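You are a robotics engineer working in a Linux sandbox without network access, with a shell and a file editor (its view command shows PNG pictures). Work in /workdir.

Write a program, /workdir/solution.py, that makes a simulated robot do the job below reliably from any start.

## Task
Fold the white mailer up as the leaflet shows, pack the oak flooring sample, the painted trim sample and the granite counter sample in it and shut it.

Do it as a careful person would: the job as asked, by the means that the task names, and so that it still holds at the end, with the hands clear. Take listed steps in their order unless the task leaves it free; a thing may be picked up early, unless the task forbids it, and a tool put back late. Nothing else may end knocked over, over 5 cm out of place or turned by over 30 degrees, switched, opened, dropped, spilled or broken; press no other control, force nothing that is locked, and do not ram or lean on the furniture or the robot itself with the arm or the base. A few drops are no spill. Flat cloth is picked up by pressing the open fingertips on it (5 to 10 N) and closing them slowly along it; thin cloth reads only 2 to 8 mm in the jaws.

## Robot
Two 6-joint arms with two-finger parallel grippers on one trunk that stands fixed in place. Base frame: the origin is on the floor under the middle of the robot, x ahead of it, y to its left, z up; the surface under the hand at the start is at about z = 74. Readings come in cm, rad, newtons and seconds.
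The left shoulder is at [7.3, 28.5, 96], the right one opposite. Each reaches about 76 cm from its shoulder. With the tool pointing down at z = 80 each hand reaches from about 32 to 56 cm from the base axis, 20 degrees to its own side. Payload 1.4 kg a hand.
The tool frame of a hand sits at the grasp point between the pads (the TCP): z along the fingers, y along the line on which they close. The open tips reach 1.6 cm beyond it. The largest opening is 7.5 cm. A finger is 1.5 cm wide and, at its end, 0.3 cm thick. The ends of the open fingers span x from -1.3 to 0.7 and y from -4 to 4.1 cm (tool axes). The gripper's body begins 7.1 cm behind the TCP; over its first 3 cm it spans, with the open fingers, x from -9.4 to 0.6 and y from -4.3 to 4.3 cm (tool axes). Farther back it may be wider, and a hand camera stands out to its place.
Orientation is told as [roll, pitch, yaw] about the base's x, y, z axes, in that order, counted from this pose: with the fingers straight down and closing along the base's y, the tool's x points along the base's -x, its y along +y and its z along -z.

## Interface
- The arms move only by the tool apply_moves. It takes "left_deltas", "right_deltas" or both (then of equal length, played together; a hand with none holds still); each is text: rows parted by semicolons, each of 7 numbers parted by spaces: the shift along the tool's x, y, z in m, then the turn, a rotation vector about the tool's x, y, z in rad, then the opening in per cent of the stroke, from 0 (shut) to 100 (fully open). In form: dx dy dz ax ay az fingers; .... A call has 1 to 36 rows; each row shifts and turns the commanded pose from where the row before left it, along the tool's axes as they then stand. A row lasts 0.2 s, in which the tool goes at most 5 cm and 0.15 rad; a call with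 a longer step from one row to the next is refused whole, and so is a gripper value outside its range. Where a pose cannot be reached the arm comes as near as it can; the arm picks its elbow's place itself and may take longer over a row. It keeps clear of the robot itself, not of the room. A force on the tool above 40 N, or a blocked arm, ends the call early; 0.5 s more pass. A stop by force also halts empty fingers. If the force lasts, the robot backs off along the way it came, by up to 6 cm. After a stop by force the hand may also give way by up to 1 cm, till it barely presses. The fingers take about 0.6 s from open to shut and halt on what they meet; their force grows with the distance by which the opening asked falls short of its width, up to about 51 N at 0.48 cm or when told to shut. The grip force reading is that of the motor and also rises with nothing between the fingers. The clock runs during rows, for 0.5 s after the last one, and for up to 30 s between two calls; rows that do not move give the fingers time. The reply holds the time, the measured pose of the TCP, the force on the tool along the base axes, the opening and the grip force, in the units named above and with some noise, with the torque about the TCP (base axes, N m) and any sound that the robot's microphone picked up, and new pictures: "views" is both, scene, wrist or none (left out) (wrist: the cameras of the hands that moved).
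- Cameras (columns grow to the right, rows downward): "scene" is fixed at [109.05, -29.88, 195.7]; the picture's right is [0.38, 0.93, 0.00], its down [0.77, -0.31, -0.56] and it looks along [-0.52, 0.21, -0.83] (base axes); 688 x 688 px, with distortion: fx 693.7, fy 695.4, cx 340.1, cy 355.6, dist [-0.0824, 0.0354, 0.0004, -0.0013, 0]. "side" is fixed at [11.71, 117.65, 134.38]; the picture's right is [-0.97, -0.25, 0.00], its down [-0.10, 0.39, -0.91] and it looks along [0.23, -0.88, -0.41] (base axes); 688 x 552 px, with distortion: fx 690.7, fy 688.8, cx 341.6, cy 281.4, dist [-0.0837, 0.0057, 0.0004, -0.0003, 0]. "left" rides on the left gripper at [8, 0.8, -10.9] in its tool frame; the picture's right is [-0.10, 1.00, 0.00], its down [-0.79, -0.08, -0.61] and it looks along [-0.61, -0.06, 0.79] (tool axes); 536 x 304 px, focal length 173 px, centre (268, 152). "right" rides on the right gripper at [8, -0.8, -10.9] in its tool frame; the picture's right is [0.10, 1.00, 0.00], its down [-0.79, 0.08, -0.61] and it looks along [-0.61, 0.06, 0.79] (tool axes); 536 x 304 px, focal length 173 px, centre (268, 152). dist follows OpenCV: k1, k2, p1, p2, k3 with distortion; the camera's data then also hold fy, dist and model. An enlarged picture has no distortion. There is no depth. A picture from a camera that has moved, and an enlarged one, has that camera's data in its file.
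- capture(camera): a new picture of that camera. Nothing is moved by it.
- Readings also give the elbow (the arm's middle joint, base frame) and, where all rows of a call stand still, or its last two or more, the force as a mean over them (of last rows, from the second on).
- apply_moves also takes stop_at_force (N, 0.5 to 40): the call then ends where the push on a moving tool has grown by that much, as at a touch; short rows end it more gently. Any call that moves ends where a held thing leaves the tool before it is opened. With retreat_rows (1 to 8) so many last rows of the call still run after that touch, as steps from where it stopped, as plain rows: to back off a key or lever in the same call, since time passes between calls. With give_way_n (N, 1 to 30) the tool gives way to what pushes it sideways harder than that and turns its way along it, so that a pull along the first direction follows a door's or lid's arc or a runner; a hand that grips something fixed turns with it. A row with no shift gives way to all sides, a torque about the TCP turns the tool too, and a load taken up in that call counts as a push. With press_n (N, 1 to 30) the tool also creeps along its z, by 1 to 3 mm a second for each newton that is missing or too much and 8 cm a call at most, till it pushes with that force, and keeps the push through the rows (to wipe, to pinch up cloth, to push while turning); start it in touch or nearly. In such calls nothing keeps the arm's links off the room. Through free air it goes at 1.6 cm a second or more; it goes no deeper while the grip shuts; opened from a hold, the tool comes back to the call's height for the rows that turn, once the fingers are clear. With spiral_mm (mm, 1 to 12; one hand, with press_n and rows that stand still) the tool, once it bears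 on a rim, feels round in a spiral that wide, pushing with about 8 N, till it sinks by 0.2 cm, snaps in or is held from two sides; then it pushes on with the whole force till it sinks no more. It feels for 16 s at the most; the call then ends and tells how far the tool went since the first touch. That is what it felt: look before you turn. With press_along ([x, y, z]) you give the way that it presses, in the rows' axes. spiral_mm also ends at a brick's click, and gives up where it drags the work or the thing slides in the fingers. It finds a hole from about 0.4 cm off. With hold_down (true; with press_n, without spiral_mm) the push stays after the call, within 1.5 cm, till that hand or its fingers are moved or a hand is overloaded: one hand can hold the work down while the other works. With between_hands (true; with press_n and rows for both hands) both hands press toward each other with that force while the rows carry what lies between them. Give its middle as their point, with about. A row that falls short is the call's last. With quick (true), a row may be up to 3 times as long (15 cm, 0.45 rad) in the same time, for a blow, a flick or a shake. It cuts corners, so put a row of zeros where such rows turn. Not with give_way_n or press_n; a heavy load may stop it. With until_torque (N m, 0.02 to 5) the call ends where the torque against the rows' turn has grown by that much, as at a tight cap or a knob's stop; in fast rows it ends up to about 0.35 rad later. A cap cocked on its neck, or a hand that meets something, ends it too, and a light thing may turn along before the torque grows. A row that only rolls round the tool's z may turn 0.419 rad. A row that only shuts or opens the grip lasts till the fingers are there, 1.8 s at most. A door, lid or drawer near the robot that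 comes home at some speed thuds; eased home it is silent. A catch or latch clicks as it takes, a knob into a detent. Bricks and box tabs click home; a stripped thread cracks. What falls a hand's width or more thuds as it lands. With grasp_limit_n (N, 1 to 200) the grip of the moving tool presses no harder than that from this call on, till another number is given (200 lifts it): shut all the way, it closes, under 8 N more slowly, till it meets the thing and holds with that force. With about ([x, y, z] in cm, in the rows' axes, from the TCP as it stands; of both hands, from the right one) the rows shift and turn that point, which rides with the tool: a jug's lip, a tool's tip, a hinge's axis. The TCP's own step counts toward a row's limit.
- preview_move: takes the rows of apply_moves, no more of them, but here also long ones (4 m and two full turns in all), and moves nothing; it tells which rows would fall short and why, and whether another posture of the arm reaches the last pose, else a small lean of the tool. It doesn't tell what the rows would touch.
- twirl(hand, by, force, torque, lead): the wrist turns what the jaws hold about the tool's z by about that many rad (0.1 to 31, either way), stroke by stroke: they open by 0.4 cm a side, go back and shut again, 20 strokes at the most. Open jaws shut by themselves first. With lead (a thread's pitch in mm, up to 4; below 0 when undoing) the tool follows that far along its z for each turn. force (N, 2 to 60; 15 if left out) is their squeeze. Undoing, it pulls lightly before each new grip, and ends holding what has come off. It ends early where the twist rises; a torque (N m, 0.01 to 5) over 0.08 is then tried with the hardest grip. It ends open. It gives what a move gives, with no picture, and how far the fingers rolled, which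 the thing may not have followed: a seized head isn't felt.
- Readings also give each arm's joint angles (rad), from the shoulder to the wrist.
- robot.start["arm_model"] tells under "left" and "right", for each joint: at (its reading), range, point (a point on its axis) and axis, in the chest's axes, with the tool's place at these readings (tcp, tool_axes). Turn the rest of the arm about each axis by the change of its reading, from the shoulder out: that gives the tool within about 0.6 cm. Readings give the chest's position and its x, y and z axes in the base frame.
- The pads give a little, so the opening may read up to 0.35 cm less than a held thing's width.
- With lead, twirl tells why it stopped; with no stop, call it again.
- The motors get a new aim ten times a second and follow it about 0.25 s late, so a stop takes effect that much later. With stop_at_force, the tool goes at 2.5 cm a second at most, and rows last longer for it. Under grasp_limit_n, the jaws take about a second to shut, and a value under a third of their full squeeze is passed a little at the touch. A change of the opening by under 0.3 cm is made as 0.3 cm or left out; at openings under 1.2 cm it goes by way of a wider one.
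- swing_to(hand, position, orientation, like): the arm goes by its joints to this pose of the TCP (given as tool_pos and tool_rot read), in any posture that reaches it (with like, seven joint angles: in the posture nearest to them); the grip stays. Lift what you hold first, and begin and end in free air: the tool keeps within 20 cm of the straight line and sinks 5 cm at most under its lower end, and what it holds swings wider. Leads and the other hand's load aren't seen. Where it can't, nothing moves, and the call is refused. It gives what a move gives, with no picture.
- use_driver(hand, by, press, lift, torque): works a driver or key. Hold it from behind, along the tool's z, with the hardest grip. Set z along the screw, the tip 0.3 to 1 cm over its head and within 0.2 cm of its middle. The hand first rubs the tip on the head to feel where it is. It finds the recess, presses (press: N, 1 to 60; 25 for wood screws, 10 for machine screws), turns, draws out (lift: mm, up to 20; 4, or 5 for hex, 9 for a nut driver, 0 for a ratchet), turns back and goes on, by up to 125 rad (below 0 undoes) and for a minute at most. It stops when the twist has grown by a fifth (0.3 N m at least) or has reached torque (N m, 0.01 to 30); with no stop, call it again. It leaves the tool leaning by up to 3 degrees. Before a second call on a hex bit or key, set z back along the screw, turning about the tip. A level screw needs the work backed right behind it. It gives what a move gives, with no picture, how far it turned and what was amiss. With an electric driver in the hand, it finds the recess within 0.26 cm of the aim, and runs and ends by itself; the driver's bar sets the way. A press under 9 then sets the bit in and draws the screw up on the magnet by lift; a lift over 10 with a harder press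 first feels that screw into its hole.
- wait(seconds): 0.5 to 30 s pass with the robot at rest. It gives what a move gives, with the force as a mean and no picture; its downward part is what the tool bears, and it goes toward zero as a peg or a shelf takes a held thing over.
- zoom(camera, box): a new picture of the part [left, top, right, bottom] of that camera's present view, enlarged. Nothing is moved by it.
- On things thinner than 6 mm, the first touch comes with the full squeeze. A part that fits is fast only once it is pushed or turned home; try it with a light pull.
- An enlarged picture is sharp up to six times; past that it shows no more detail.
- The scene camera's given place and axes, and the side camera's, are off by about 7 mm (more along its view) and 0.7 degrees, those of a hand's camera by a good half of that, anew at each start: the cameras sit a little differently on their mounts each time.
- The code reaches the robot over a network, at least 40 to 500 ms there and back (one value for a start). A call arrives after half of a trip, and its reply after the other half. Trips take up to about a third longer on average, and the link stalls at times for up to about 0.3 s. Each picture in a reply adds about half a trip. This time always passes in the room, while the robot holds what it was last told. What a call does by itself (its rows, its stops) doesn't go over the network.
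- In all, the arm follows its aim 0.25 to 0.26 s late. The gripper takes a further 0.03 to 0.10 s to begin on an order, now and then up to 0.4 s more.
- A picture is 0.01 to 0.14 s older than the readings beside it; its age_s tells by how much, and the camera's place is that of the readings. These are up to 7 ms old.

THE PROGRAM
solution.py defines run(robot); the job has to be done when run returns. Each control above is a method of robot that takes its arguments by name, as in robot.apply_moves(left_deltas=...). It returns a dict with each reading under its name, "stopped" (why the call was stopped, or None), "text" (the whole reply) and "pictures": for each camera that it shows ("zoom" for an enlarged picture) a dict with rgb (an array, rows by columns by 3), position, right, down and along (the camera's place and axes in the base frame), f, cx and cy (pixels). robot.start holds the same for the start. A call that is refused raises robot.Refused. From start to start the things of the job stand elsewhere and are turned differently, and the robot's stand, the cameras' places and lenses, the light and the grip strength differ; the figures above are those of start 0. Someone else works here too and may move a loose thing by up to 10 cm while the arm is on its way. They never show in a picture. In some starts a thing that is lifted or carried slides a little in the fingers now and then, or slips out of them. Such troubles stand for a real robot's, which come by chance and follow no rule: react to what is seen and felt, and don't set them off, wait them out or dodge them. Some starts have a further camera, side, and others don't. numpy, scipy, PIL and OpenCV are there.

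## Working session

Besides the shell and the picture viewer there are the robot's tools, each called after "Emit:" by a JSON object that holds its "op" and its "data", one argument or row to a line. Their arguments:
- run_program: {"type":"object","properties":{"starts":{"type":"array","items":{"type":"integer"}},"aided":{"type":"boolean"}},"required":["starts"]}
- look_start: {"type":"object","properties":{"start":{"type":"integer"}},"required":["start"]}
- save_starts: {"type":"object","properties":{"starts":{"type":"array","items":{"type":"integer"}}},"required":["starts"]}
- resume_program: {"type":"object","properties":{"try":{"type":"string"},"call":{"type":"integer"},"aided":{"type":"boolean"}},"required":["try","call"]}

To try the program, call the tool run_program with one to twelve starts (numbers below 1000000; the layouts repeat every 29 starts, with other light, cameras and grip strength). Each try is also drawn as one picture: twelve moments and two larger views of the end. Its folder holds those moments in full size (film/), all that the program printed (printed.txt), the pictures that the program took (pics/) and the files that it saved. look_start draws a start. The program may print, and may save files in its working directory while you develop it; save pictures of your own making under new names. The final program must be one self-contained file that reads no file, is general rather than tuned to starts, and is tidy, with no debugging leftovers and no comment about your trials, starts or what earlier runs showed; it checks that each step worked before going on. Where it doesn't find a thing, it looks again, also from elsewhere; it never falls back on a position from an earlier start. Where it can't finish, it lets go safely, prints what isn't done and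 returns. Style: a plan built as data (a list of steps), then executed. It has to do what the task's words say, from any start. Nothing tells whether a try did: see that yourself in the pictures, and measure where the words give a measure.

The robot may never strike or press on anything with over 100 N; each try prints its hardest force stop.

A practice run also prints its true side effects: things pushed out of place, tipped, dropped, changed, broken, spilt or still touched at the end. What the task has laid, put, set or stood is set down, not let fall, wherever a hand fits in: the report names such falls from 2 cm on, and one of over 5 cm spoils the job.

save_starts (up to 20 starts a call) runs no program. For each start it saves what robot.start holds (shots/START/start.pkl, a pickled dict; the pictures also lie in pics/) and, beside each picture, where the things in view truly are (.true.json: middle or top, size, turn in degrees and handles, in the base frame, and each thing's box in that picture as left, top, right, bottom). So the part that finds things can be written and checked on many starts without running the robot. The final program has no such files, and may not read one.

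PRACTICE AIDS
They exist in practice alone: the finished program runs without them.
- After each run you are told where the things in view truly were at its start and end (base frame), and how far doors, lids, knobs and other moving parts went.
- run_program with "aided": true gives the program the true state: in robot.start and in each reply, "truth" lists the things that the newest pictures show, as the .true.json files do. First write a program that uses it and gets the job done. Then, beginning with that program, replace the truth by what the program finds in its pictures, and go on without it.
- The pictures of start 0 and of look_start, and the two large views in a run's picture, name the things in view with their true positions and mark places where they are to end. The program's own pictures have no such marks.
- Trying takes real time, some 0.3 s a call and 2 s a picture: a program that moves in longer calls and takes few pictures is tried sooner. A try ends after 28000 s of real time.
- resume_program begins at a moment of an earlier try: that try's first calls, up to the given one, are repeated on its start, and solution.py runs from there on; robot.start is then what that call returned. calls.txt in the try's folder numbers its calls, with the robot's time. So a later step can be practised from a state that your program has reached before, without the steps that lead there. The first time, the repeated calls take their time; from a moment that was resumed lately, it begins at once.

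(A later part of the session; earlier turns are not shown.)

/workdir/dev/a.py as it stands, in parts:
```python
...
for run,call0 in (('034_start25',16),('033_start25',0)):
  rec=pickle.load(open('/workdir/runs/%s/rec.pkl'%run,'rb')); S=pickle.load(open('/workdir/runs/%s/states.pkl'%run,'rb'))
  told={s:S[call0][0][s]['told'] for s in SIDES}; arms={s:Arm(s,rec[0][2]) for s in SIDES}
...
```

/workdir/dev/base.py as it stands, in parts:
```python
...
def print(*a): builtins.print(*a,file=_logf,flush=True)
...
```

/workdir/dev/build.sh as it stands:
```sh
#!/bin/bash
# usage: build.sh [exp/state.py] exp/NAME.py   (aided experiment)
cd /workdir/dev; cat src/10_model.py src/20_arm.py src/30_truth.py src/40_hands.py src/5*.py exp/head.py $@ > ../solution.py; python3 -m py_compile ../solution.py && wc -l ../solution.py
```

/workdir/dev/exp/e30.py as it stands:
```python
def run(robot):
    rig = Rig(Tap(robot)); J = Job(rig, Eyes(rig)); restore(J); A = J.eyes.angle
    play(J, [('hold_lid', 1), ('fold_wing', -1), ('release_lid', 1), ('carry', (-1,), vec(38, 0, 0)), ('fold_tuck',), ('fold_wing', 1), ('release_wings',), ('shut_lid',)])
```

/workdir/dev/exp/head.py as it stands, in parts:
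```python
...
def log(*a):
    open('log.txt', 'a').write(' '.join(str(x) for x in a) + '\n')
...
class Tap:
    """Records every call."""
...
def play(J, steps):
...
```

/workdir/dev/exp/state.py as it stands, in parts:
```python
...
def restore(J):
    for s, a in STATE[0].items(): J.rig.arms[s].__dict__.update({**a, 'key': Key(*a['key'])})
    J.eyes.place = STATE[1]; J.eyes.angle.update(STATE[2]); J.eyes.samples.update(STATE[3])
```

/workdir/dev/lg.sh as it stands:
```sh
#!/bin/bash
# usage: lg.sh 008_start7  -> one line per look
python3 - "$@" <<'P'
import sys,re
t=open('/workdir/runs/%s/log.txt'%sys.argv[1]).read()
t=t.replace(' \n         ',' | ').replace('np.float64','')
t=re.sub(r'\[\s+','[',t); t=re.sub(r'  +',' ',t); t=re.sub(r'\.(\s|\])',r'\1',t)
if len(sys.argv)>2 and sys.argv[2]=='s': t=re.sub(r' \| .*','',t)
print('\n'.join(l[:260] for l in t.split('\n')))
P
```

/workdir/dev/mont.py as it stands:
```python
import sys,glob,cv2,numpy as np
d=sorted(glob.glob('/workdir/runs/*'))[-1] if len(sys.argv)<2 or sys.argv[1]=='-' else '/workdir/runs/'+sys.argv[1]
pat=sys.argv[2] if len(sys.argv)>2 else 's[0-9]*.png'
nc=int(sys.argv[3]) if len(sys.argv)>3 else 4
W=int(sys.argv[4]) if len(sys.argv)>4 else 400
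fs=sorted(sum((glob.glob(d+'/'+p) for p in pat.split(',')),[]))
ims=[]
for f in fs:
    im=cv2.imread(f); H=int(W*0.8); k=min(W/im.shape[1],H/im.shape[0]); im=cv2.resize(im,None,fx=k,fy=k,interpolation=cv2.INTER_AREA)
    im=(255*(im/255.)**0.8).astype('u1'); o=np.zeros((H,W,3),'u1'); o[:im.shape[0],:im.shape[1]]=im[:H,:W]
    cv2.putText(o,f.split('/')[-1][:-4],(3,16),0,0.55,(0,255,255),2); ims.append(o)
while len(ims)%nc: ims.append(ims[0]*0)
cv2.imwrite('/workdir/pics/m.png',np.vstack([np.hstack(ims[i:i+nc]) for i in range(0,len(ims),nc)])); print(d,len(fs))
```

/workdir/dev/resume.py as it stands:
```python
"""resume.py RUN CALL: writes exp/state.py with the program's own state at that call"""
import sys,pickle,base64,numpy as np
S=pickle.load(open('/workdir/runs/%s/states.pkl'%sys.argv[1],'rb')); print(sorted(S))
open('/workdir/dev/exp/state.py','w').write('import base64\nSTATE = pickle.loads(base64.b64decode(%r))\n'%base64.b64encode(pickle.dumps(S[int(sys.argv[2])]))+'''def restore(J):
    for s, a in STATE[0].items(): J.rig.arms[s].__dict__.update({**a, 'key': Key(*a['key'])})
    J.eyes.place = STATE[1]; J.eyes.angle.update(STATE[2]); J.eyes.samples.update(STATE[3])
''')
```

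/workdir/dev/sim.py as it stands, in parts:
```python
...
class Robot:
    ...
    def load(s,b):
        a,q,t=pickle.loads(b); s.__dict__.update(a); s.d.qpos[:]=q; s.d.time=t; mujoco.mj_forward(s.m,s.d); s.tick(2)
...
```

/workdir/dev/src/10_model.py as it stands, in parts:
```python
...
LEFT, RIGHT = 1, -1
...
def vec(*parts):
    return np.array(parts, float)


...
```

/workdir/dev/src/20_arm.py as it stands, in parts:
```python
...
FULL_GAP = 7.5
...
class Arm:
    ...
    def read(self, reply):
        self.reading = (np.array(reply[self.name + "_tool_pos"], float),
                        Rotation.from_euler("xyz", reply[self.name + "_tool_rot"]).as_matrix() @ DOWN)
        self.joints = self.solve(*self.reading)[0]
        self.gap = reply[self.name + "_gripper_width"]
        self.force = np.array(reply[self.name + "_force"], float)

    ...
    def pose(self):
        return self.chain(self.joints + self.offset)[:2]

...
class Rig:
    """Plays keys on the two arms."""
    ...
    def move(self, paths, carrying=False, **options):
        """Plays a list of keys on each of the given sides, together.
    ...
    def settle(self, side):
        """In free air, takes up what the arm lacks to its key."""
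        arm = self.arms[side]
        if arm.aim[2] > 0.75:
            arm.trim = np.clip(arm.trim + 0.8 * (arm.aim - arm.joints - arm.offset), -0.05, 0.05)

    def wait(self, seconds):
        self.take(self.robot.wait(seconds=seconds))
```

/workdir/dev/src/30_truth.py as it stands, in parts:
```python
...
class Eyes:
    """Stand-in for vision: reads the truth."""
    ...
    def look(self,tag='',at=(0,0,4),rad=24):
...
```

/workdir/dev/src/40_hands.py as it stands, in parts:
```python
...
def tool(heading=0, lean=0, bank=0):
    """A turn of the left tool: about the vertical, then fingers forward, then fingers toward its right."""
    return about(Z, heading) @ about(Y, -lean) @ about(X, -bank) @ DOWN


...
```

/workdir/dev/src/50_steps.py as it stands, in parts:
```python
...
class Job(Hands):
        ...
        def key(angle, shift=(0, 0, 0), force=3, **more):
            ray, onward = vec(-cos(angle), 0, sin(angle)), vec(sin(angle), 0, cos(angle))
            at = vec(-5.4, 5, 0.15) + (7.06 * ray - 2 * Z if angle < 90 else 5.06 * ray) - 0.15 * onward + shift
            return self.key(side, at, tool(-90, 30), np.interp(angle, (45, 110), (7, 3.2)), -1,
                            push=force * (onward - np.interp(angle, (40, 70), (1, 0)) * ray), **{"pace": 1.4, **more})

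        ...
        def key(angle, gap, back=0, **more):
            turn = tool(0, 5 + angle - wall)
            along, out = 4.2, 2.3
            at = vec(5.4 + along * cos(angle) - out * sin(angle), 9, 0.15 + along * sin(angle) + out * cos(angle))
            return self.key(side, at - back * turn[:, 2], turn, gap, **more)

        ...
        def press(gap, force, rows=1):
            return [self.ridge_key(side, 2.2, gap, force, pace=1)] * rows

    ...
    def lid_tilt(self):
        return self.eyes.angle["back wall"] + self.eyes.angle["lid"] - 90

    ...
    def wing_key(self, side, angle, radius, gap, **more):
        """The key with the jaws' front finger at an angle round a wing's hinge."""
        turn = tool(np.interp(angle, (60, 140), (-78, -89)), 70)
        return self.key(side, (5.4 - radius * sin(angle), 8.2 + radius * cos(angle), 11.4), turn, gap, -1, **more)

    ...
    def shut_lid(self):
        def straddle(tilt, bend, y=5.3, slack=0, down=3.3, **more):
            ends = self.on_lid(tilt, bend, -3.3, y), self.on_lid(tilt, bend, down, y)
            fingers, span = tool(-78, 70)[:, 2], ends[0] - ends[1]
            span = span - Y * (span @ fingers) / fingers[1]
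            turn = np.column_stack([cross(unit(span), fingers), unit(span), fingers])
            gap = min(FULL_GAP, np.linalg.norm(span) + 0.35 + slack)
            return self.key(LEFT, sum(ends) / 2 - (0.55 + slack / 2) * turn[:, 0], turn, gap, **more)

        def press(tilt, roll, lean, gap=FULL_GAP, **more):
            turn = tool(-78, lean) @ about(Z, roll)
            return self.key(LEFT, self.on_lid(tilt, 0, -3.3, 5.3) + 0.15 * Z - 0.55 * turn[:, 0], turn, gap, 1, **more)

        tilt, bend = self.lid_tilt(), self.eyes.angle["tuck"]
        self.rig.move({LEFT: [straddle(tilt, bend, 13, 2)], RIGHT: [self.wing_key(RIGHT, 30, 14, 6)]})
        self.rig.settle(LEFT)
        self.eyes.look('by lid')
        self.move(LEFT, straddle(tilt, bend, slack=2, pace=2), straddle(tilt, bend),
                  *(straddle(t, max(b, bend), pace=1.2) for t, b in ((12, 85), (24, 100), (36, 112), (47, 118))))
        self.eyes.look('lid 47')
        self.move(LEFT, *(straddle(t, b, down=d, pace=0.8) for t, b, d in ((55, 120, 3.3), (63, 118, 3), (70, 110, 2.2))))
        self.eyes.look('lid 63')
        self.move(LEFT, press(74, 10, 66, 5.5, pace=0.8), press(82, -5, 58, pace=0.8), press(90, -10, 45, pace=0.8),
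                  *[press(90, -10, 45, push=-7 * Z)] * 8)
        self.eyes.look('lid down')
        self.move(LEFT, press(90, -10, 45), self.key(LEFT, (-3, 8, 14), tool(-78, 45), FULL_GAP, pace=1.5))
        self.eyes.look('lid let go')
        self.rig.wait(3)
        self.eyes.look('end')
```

View /workdir/pics/m.png

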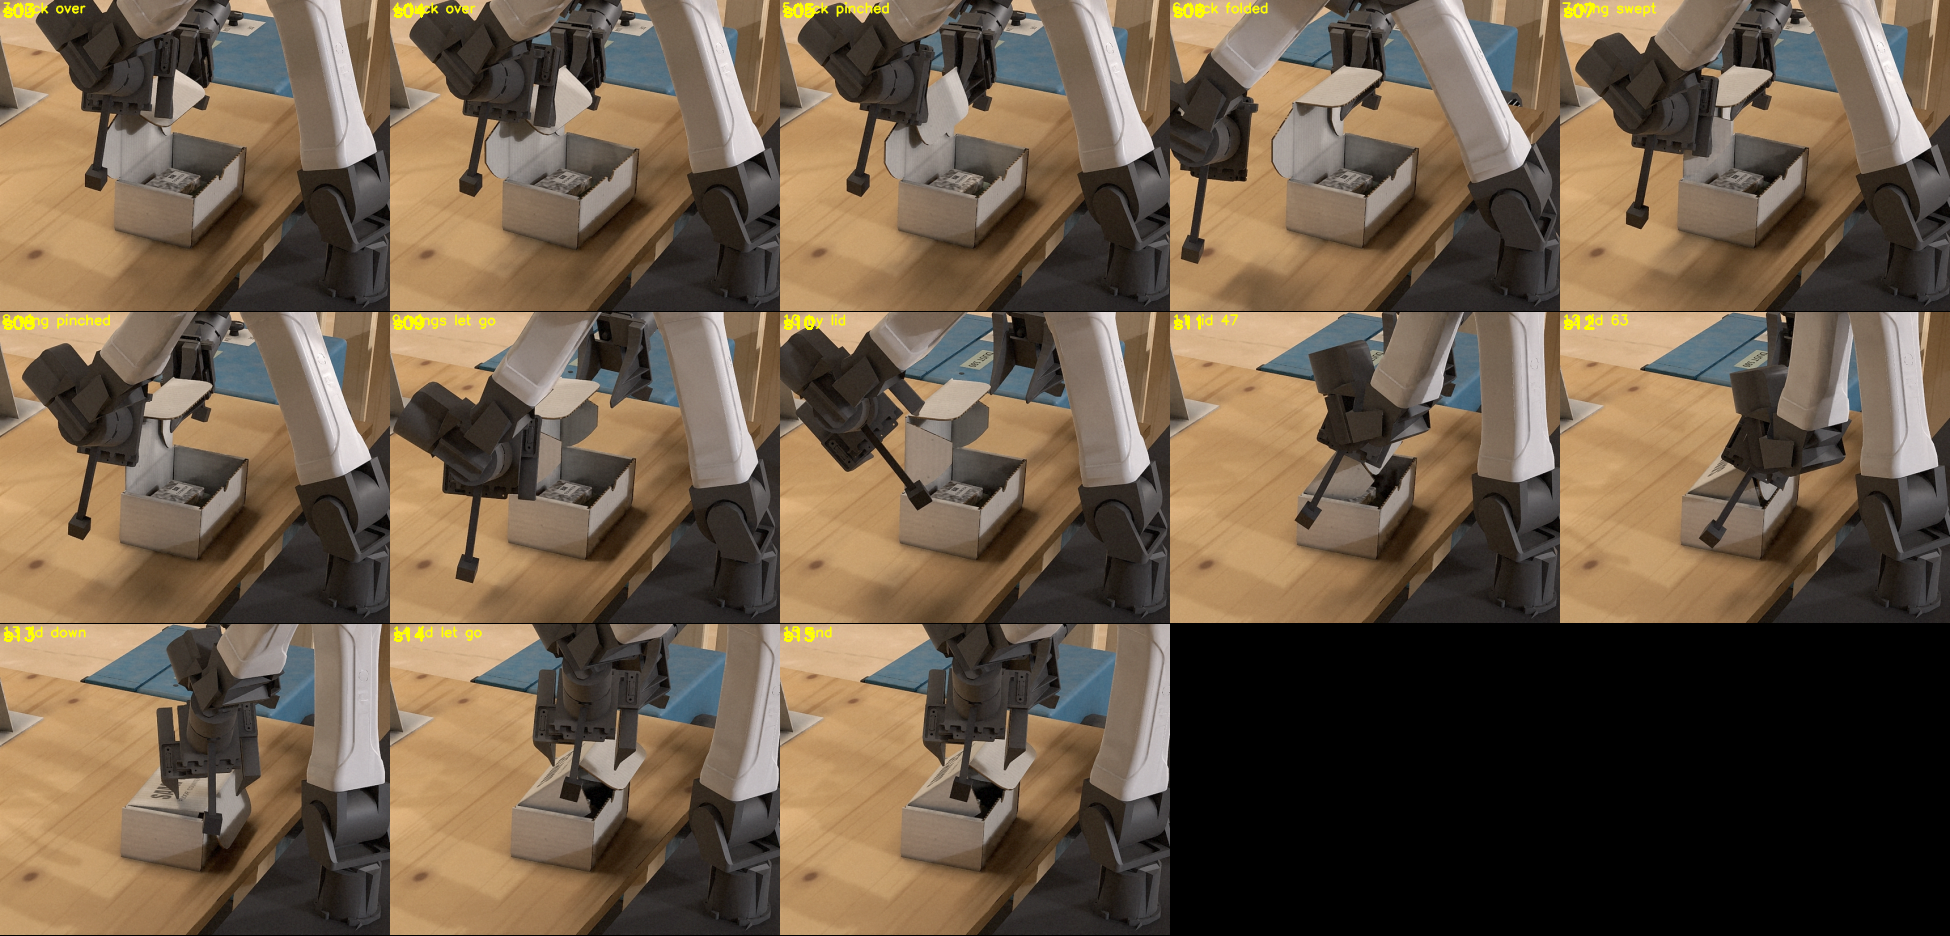

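```bash
cd /workdir/dev
python3 - <<'E'
s=open('src/50_steps.py').read()
a=s.index("        tilt, bend = self.lid_tilt(), self.eyes.angle[\"tuck\"]\n        self.rig.move({LEFT: [straddle(")
new='''        tilt, bend = self.lid_tilt(), self.eyes.angle["tuck"]
        self.rig.move({LEFT: [straddle(tilt, bend, 13, 2)], RIGHT: [self.wing_key(RIGHT, 30, 14, 6)]})
        self.rig.settle(LEFT)
        self.eyes.look('by lid')
        self.move(LEFT, straddle(tilt, bend, slack=2, pace=2), straddle(tilt, bend))
        force, stages = 4.5, [((12, 100, 3.3), (24, 110, 3.3)), ((36, 116, 3.3), (46, 120, 3.2)), ((56, 122, 3), (64, 122, 2.7))]
        for _ in range(6):
            keys = [straddle(t, b, down=d, pace=1, push=force * vec(-0.25, 0, -1)) for t, b, d in stages[0]]
            self.move(LEFT, *keys)
            lag = self.rig.arms[LEFT].pose()[0][2] - keys[-1].position[2]
            log('    force %.1f lag %.2f' % (force, lag), keys[-1].position - self.rig.arms[LEFT].pose()[0])
            self.eyes.look('lid on')
            force = np.clip(force + 1.5 * lag, 2, 10)
            stages = stages[1:] if lag < 0.7 else [stages[0][-1:]] + stages[1:]
            if not stages:
                break
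        down = -force * Z
        self.move(LEFT, straddle(71, 114, down=2.2, pace=0.8, push=down), press(76, 10, 66, 5.5, pace=0.8, push=down), press(83, -5, 58, pace=0.8, push=down),
                  press(90, -10, 45, pace=0.8, push=down))
        self.eyes.look('lid down')
        before = self.rig.clicks
        for force in (8, 12, 16, 20, 25):
            self.move(LEFT, *[press(90, -10, 45, push=-force * Z)] * 5)
            self.eyes.look('lid pressed')
            if self.rig.clicks > before:
                break
        self.move(LEFT, press(90, -10, 45), self.key(LEFT, (-3, 8, 14), tool(-78, 45), FULL_GAP, pace=1.5))
        self.eyes.look('lid let go')
        self.rig.wait(3)
        self.eyes.look('end')
'''
open('src/50_steps.py','w').write(s[:a]+new)
E
cat > exp/e32.py <<'E'
def run(robot):
    rig = Rig(Tap(robot)); J = Job(rig, Eyes(rig)); restore(J); A = J.eyes.angle
    play(J, [('shut_lid',)])
E
python3 resume.py 032_start25 143; ./build.sh exp/state.py exp/e30.py;  RES=032_start25:143 N=200 python3 pre.py 26 | tail -22; python3 resume.py 036_start25 29; ./build.sh exp/state.py exp/e32.py; sed -n '317,321p' ../runs/036_start25/calls.txt
```

```text
[0, 5, 44, 46, 55, 59, 82, 84, 89, 94, 110, 126, 143, 154, 158, 163, 167, 173]
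888 ../solution.py
== fold_wing [1] call 34
12 wing swept   t43 [37.5 -0.1  1.4] tilt 0 lw=115 
13 wing pinched t45 [37.8 -0.9  4.7] tilt 0 lid=5 lw=172 
== release_wings [] call 38
14 wings let go t49 [37.8 -1.2  5. ] tilt 0 lid=-4 lw=97 rw=103 
== shut_lid [] call 44
15 by lid       t53 [37.8 -1.2  5. ] tilt 0  
    force 4.5 lag -0.49 [1.17 0.38 0.49]
16 lid on       t57 [37.4 -1.3  6.5] tilt 0 bw=89 lid=28 tuck=113 
    force 3.8 lag -0.71 [ 0.62 -0.15  0.71]
17 lid on       t59 [36.9 -1.1  1.1] tilt 0 lid=52 
    force 2.7 lag -0.13 [ 0.02 -0.13  0.13]
18 lid on       t61 [36.2 -1.1 -7.4] tilt 0 lid=63 
19 lid down     t64 [ 36.1  -1.1 -10.9] tilt 0 lid=88 tuck=91 
20 lid pressed  t65 [ 36.1  -1.1 -10.9] tilt 0 lid=92 tuck=88 
21 lid pressed  t67 [ 36.1  -1.1 -10.9] tilt 0  
22 lid pressed  t69 [ 36.1  -1.1 -10.9] tilt 0 tuck=86 
23 lid pressed  t71 [ 36.1  -1.  -10.8] tilt 0 bw=86 lid=96 tuck=83 
24 lid pressed  t73 [ 36.1  -1.  -10.8] tilt 0  
25 lid let go   t76 [ 36.1  -0.9 -10.7] tilt 0 lid=59 tuck=88 
26 end          t80 [ 36.1  -0.9 -10.8] tilt 0  
{}
[0, 19, 23, 29]
888 ../solution.py
317 411.6 s capture
318 411.7 s capture
319 411.9 s zoom
320 414.0 s apply_moves
321 414.1 s capture
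```

Emit:
{"op": "resume_program", "data": {
  "try": "036_start25",
  "call": 319,
  "aided": true
}}

```text
start 25: the program ran to its end; ended at 442 s after 33 calls; force stops 0; side effects: none; picture: runs/037_start25/film.png
truly, at the start (base frame, cm): white mailer middle [39.4, 3.9, 74.1], turned -99.0 degrees; oak flooring sample middle [41.2, 39.4, 74.8], turned 143.0 degrees; white mailer inside top [39.8, 3.9, 74.3], turned -99.0 degrees; painted trim sample middle [52.7, -32.2, 74.8], turned 8.0 degrees; granite counter sample middle [55.7, -18.2, 74.8], turned 105.0 degrees; white mailer left front ear middle [32.4, 16.5, 74.1], turned to -0.0 degrees (shut 90.0, open 0.0); white mailer front wall middle [30.6, 5.2, 74.1], turned to 0.0 degrees (shut 90.0, open 0.0); white mailer left outer wall middle [41.3, 16.7, 74.1], turned to -0.0 degrees (shut 90.0, open 0.0); white mailer left wall top middle [41.9, 20.5, 74.1], turned to 0.0 degrees (shut 90.0, open 0.0); white mailer left inner wall middle [42.5, 24.3, 74.1], turned to 0.0 degrees (shut 90.0, open 0.0); white mailer right front ear middle [29.0, -6.0, 74.1], turned to -0.0 degrees (shut 90.0, open 0.0); white mailer left back ear middle [49.8, 13.9, 74.1], turned to 0.0 degrees (shut 90.0, open 0.0); white mailer back wall middle [48.3, 2.6, 74.1], turned to -0.0 degrees (shut 90.0, open 0.0); white mailer right outer wall middle [37.5, -8.8, 74.1], turned to -0.0 degrees (shut 90.0, open 0.0); white mailer right wall top middle [36.9, -12.7, 74.1], turned to 0.0 degrees (shut 90.0, open 0.0); white mailer right back ear middle [46.4, -8.7, 74.1], turned to 0.0 degrees (shut 90.0, open 0.0)
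truly, at the end (base frame, cm): white mailer middle [37.5, 0.3, 74.1], turned -84.0 degrees; painted trim sample middle [37.6, 0.8, 76.7], turned 89.0 degrees; granite counter sample middle [38.3, 1.7, 78.3], turned -90.0 degrees; white mailer left wall top middle [36.5, 9.2, 81.3], turned to 88.1 degrees (shut 90.0, open 0.0); white mailer left lid wing middle [36.8, 8.0, 78.5], turned to 98.8 degrees (shut 90.0, open 0.0); white mailer left front ear middle [33.5, 8.9, 77.6], turned to 89.5 degrees (shut 90.0, open 0.0); white mailer left outer wall middle [36.5, 9.6, 77.7], turned to 89.6 degrees (shut 90.0, open 0.0); white mailer lid middle [37.5, 0.3, 81.1], turned to 90.6 degrees (shut 90.0, open 0.0); white mailer right wall top middle [38.5, -8.7, 81.3], turned to 87.8 degrees (shut 90.0, open 0.0); white mailer tuck flap middle [32.4, -0.3, 77.7], turned to 89.0 degrees (shut 90.0, open 0.0); white mailer front wall middle [32.1, -0.3, 77.7], turned to 89.3 degrees (shut 90.0, open 0.0); white mailer right outer wall middle [38.5, -9.0, 77.7], turned to 89.6 degrees (shut 90.0, open 0.0); white mailer right inner wall middle [38.4, -8.3, 77.8], turned to 91.6 degrees (shut 90.0, open 0.0); white mailer right lid wing middle [38.5, -7.3, 78.5], turned to 103.2 degrees (shut 90.0, open 0.0); white mailer back wall middle [42.8, 0.8, 77.7], turned to 91.0 degrees (shut 90.0, open 0.0)
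truly, parts that move: white mailer left front ear turns from 90 (shut) to 0 (open) degrees: -0 at the start, -0 to 89.5 on the way, 89.5 at the end; white mailer front wall turns from 90 (shut) to 0 (open) degrees: 0 at the start, 0 to 89.5 on the way, 89.3 at the end; white mailer left outer wall turns from 90 (shut) to 0 (open) degrees: -0 at the start, -0 to 89.6 on the way, 89.6 at the end; white mailer left wall top turns from 90 (shut) to 0 (open) degrees: 0 at the start, 0 to 88.2 on the way, 88.1 at the end; white mailer left inner wall turns from 90 (shut) to 0 (open) degrees: 0 at the start, 0 to 91.3 on the way, 91.3 at the end; white mailer right front ear turns from 90 (shut) to 0 (open) degrees: -0 at the start, -0 to -0 on the way, -0 at the end; white mailer left back ear turns from 90 (shut) to 0 (open) degrees: 0 at the start, 0 to 0 on the way, 0 at the end; white mailer back wall turns from 90 (shut) to 0 (open) degrees: -0 at the start, -0 to 91.1 on the way, 91 at the end
```

```bash
cd /workdir/dev; ./lg.sh 037_start25; python3 mont.py 037_start25 's*.png' 4 480
```

```text
== shut_lid [] call 0
0 by lid t414 [37.8 0.3 3 ] tilt 0 fw=89 bw=90 tuck=88 lfe=90 lbe=90 low=90 lwt=88 liw=91 lw=99 rfe=90 rbe=90 row=90 rwt=88 riw=92 rw=104 | l tip [5.7 12.9 17.1] gap 7.50 F [-0 -1 -2] r tip [1.7 -20.9 11.6] gap 5.98 F [-0 2 0]
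 force 4.5 lag -0.52 [0.55 -0.05 0.52]
1 lid on t419 [37.4 0.3 5 ] tilt 0 lid=26 tuck=114 | l tip [0.9 5.2 14 ] gap 4.25 F [2 0 3] r tip [1.4 -21 11.6] gap 5.98 F [-1 0 0]
 force 3.7 lag -0.55 [0.66 0.02 0.55]
2 lid on t421 [37.5 0.2 6 ] tilt 0 lid=53 tuck=112 | l tip [-2.2 5.3 11.7] gap 3.47 F [1 1 4] r tip [0.9 -20.9 11.6] gap 5.98 F [-2 0 0]
 force 2.9 lag -0.37 [0.45 -0.18 0.37]
3 lid on t423 [37.5 0.2 6 ] tilt 0 lid=67 tuck=114 | l tip [-3.1 5.3 9.8] gap 3.19 F [-0 2 3] r tip [0.9 -20.9 11.6] gap 5.98 F [-0 1 -0]
4 lid down t426 [37.5 0.2 6 ] tilt 0 lid=85 tuck=94 | l tip [-4.6 3.5 8.5] gap 7.50 F [-2 1 3] r tip [0.9 -20.9 11.6] gap 5.98 F [-1 1 1]
5 lid pressed t427 [37.5 0.3 6 ] tilt 0 lid=92 tuck=90 | l tip [-5 3.9 7.7] gap 7.50 F [-1 0 9] r tip [0.9 -21 11.6] gap 5.98 F [-0 0 0]
6 lid pressed t429 [37.5 0.3 6 ] tilt 0 | l tip [-4.9 4.1 7.6] gap 7.47 F [-0 0 12] r tip [0.9 -21.1 11.6] gap 5.98 F [0 -0 -0]
7 lid pressed t431 [37.5 0.3 6 ] tilt 0 | l tip [-5.1 4.2 7.4] gap 7.47 F [-3 2 18] r tip [0.9 -21.1 11.6] gap 5.98 F [-0 0 -1]
8 lid pressed t433 [37.5 0.3 6 ] tilt 0 | l tip [-5.2 4.4 7 ] gap 7.44 F [-4 2 23] r tip [0.9 -21.1 11.6] gap 5.98 F [-1 1 0]
9 lid pressed t435 [37.5 0.3 6 ] tilt 0 | l tip [-5.4 4.6 6.7] gap 7.44 F [-6 3 28] r tip [0.9 -21.1 11.6] gap 5.98 F [-1 -0 0]
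10 lid let go t438 [37.5 0.3 6 ] tilt 0 | l tip [-2.9 8 14.5] gap 7.50 F [-0 -0 -1] r tip [0.9 -21.1 11.6] gap 5.98 F [-0 -1 -0]
11 end t442 [37.5 0.3 6 ] tilt 0 | l tip [-2.9 8 14.5] gap 7.50 F [-0 -1 -0] r tip [0.9 -21.1 11.6] gap 5.98 F [-1 1 1]

/workdir/runs/037_start25 12
```

View /workdir/pics/m.png

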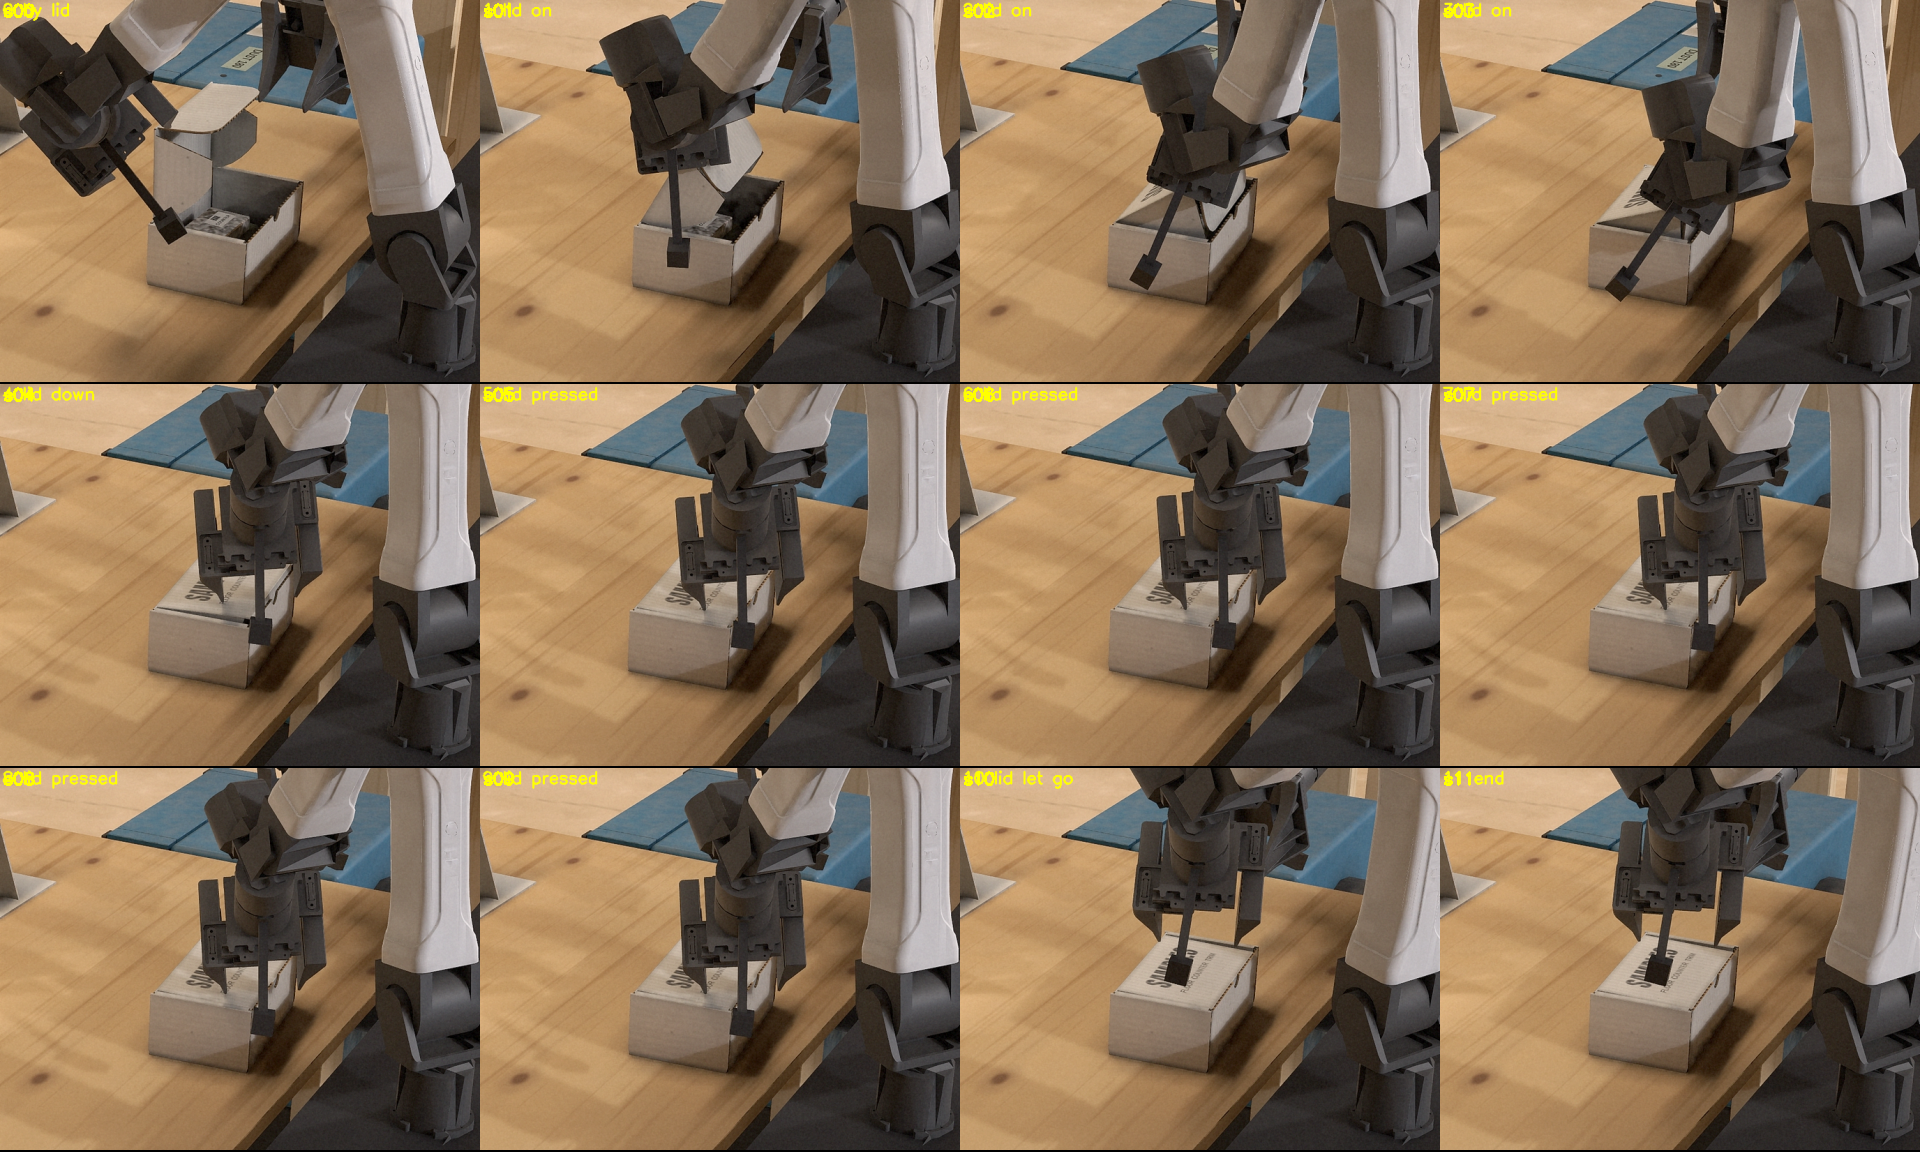

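```bash
cd /workdir/dev
mkdir -p ../bak; cp -r src ../bak/src_037; cat > hp.py <<'E'
"""hp.py RUN [first last step]: montage of hand pictures in rec.pkl"""
import sys,pickle,cv2,numpy as np
rec=pickle.load(open('/workdir/runs/%s/rec.pkl'%sys.argv[1],'rb')); ims=[]
for i,(n,kw,r,P) in enumerate(rec):
    for c,p in P.items():
        if c in('left','right'):
            im=cv2.imdecode(p['rgb'],1)[...,::-1].copy(); cv2.putText(im,'%d %s'%(i,c),(3,16),0,.6,(0,255,255),2); ims.append(im)
print(len(ims)); ims=ims[slice(*map(int,sys.argv[2:5]))] if len(sys.argv)>2 else ims
while len(ims)%4: ims.append(ims[0]*0)
cv2.imwrite('/workdir/pics/m.png',np.vstack([np.hstack(ims[i:i+4]) for i in range(0,len(ims),4)]))
E
ls ../runs | tr '\n' ' '; python3 hp.py 023_start25 2 26
```

```text
003_start0 004_start0 005_start7 006_start7 007_start7 008_start14 008_start24 008_start3 008_start7 009_start10 009_start24 009_start25 009_start3 009_start7 010_start10 010_start2 010_start3 010_start4 010_start7 011_start17 011_start24 011_start25 011_start3 011_start7 011_start9 012_start17 012_start24 012_start25 012_start7 012_start9 013_start17 013_start24 013_start7 013_start9 014_start17 014_start24 014_start25 014_start7 014_start9 015_start17 015_start24 015_start25 015_start4 015_start7 015_start9 016_start17 016_start24 016_start36 016_start4 016_start7 016_start9 017_start17 017_start24 017_start25 017_start4 017_start7 017_start9 018_start2 018_start24 018_start25 018_start28 018_start4 018_start7 018_start9 019_start13 019_start2 019_start24 019_start28 019_start6 019_start7 019_start9 020_start17 020_start24 020_start25 020_start28 020_start7 020_start9 021_start24 021_start25 021_start28 021_start9 022_start13 022_start2 022_start24 022_start25 022_start9 023_start2 023_start24 023_start25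 023_start9 024_start25 025_start25 026_start25 027_start25 028_start25 029_start25 030_start25 031_start25 032_start25 033_start25 034_start25 035_start25 036_start25 037_start25 48
```

View /workdir/pics/m.png

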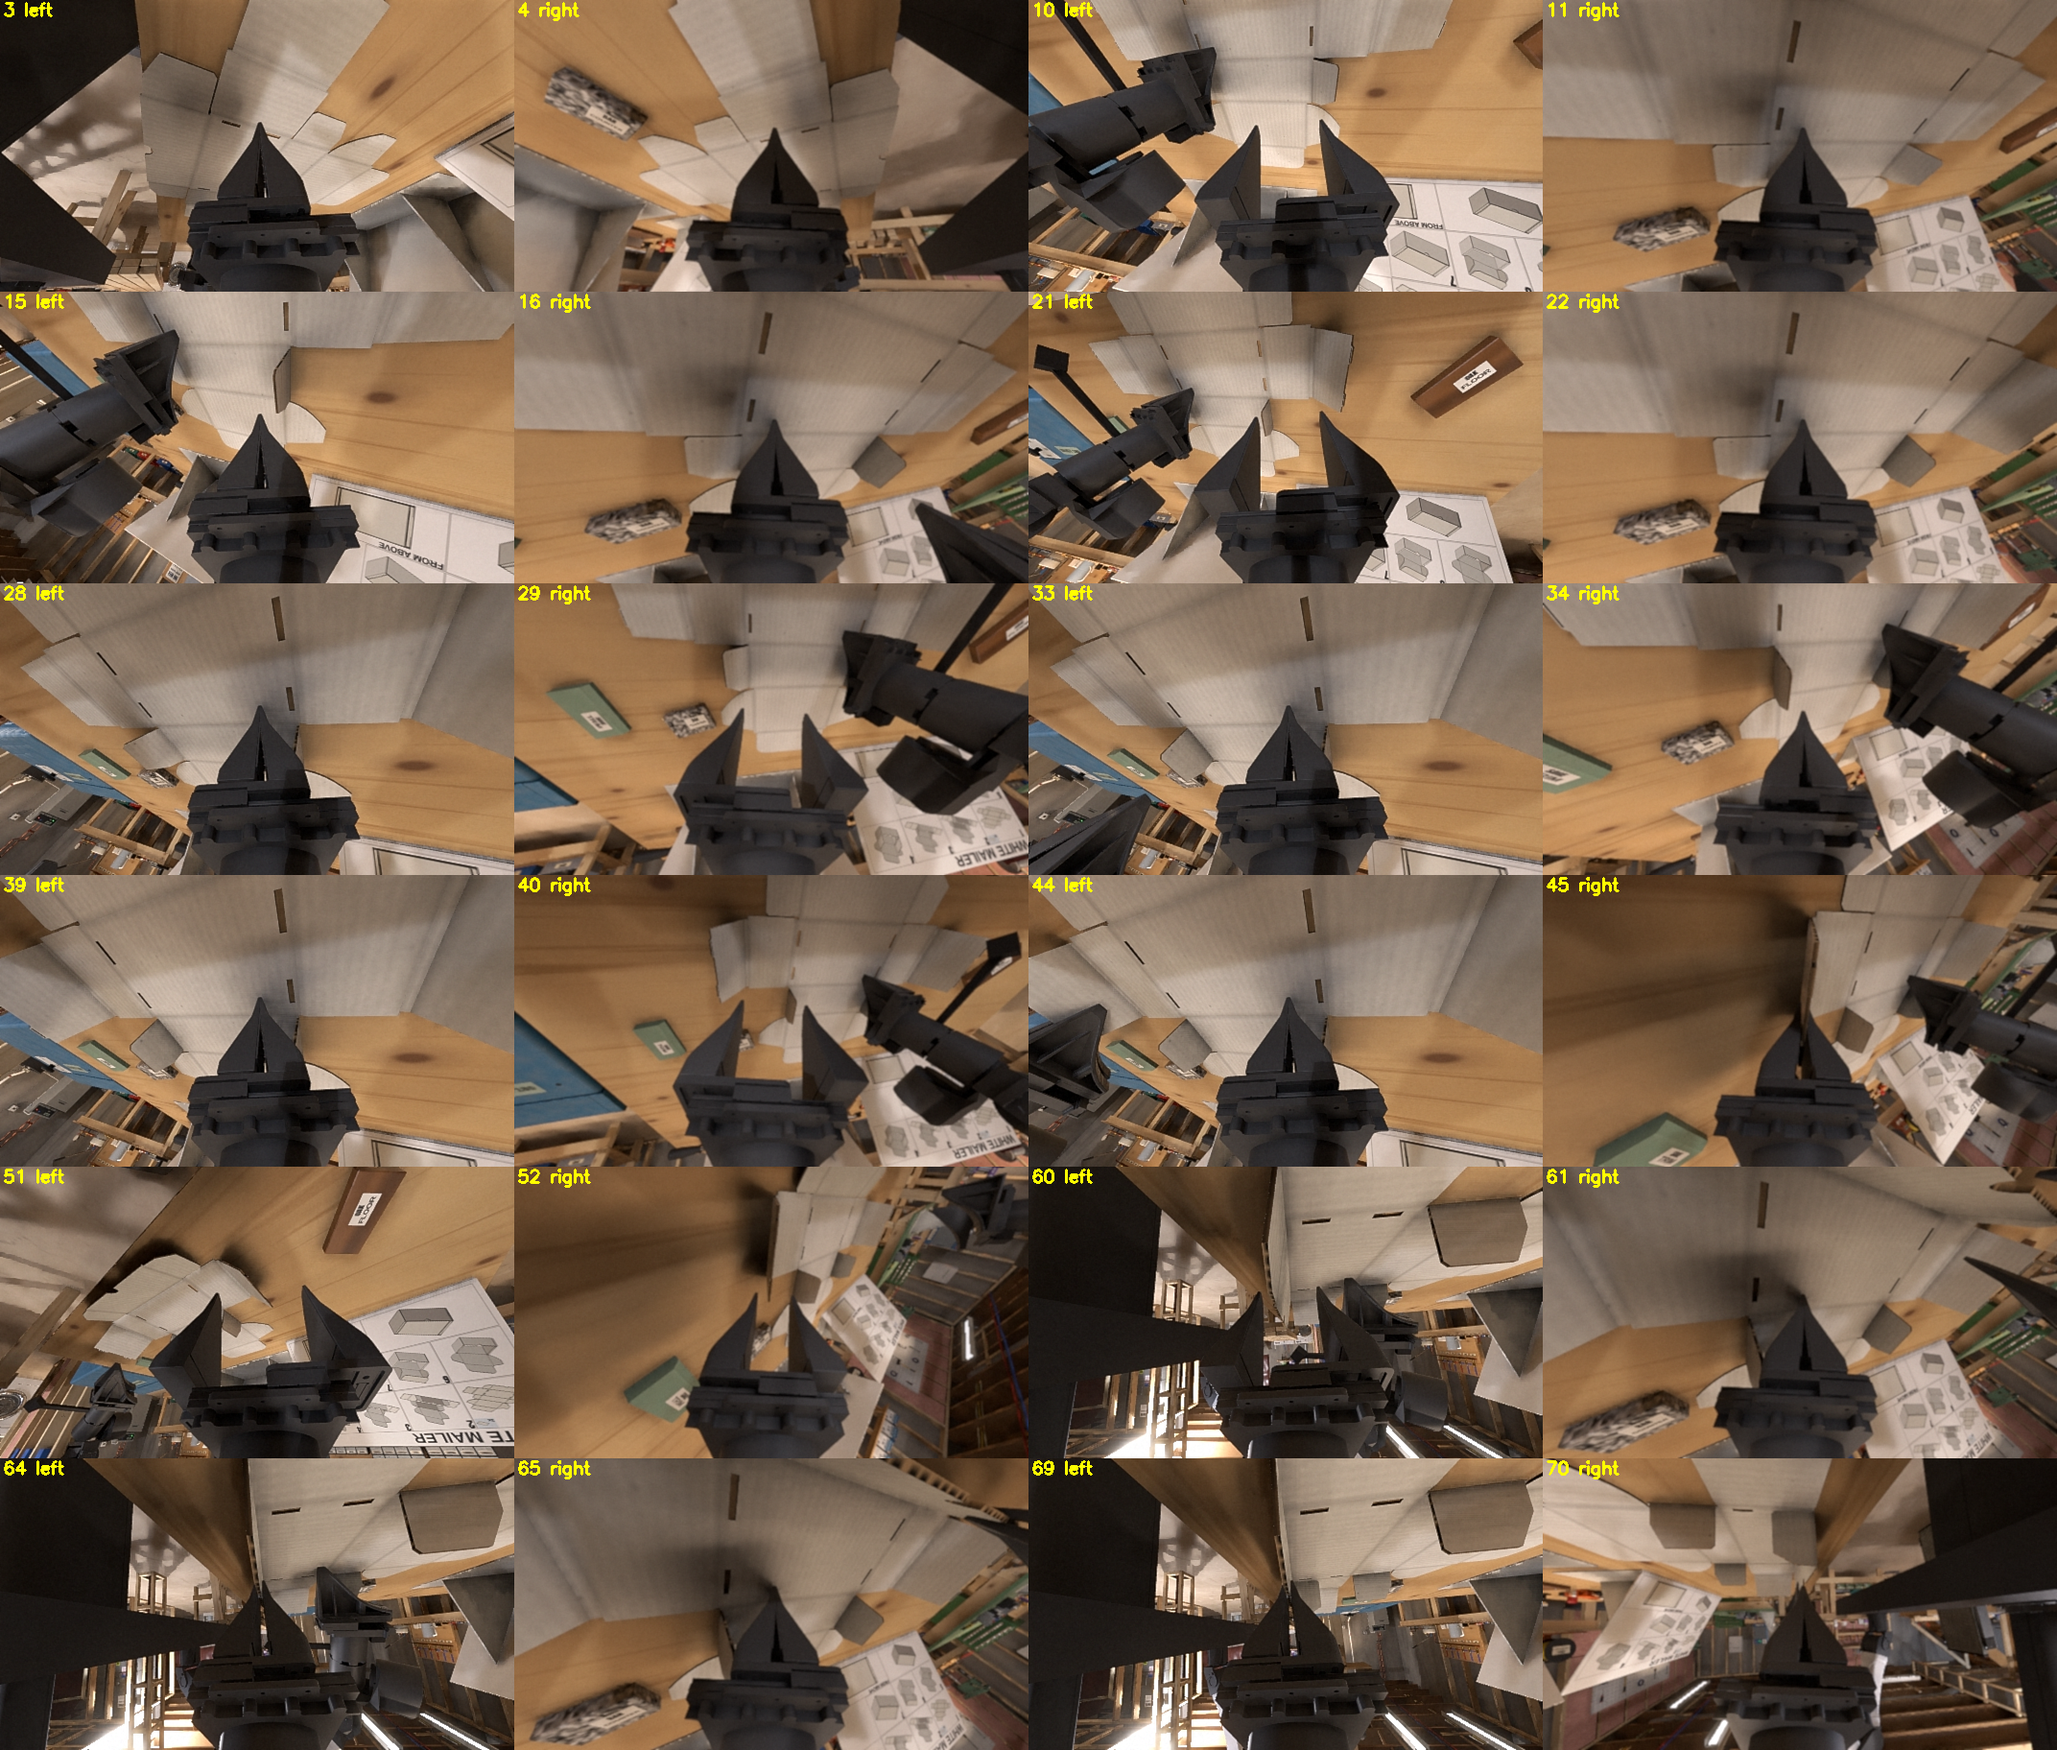

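```bash
cd /workdir/dev; python3 hp.py 030_start25 8 32; cp ../pics/m.png ../pics/m1.png; python3 hp.py 032_start25 0 24;  cp ../pics/m.png ../pics/m2.png; python3 hp.py 036_start25
```

```text
30
48
10
```

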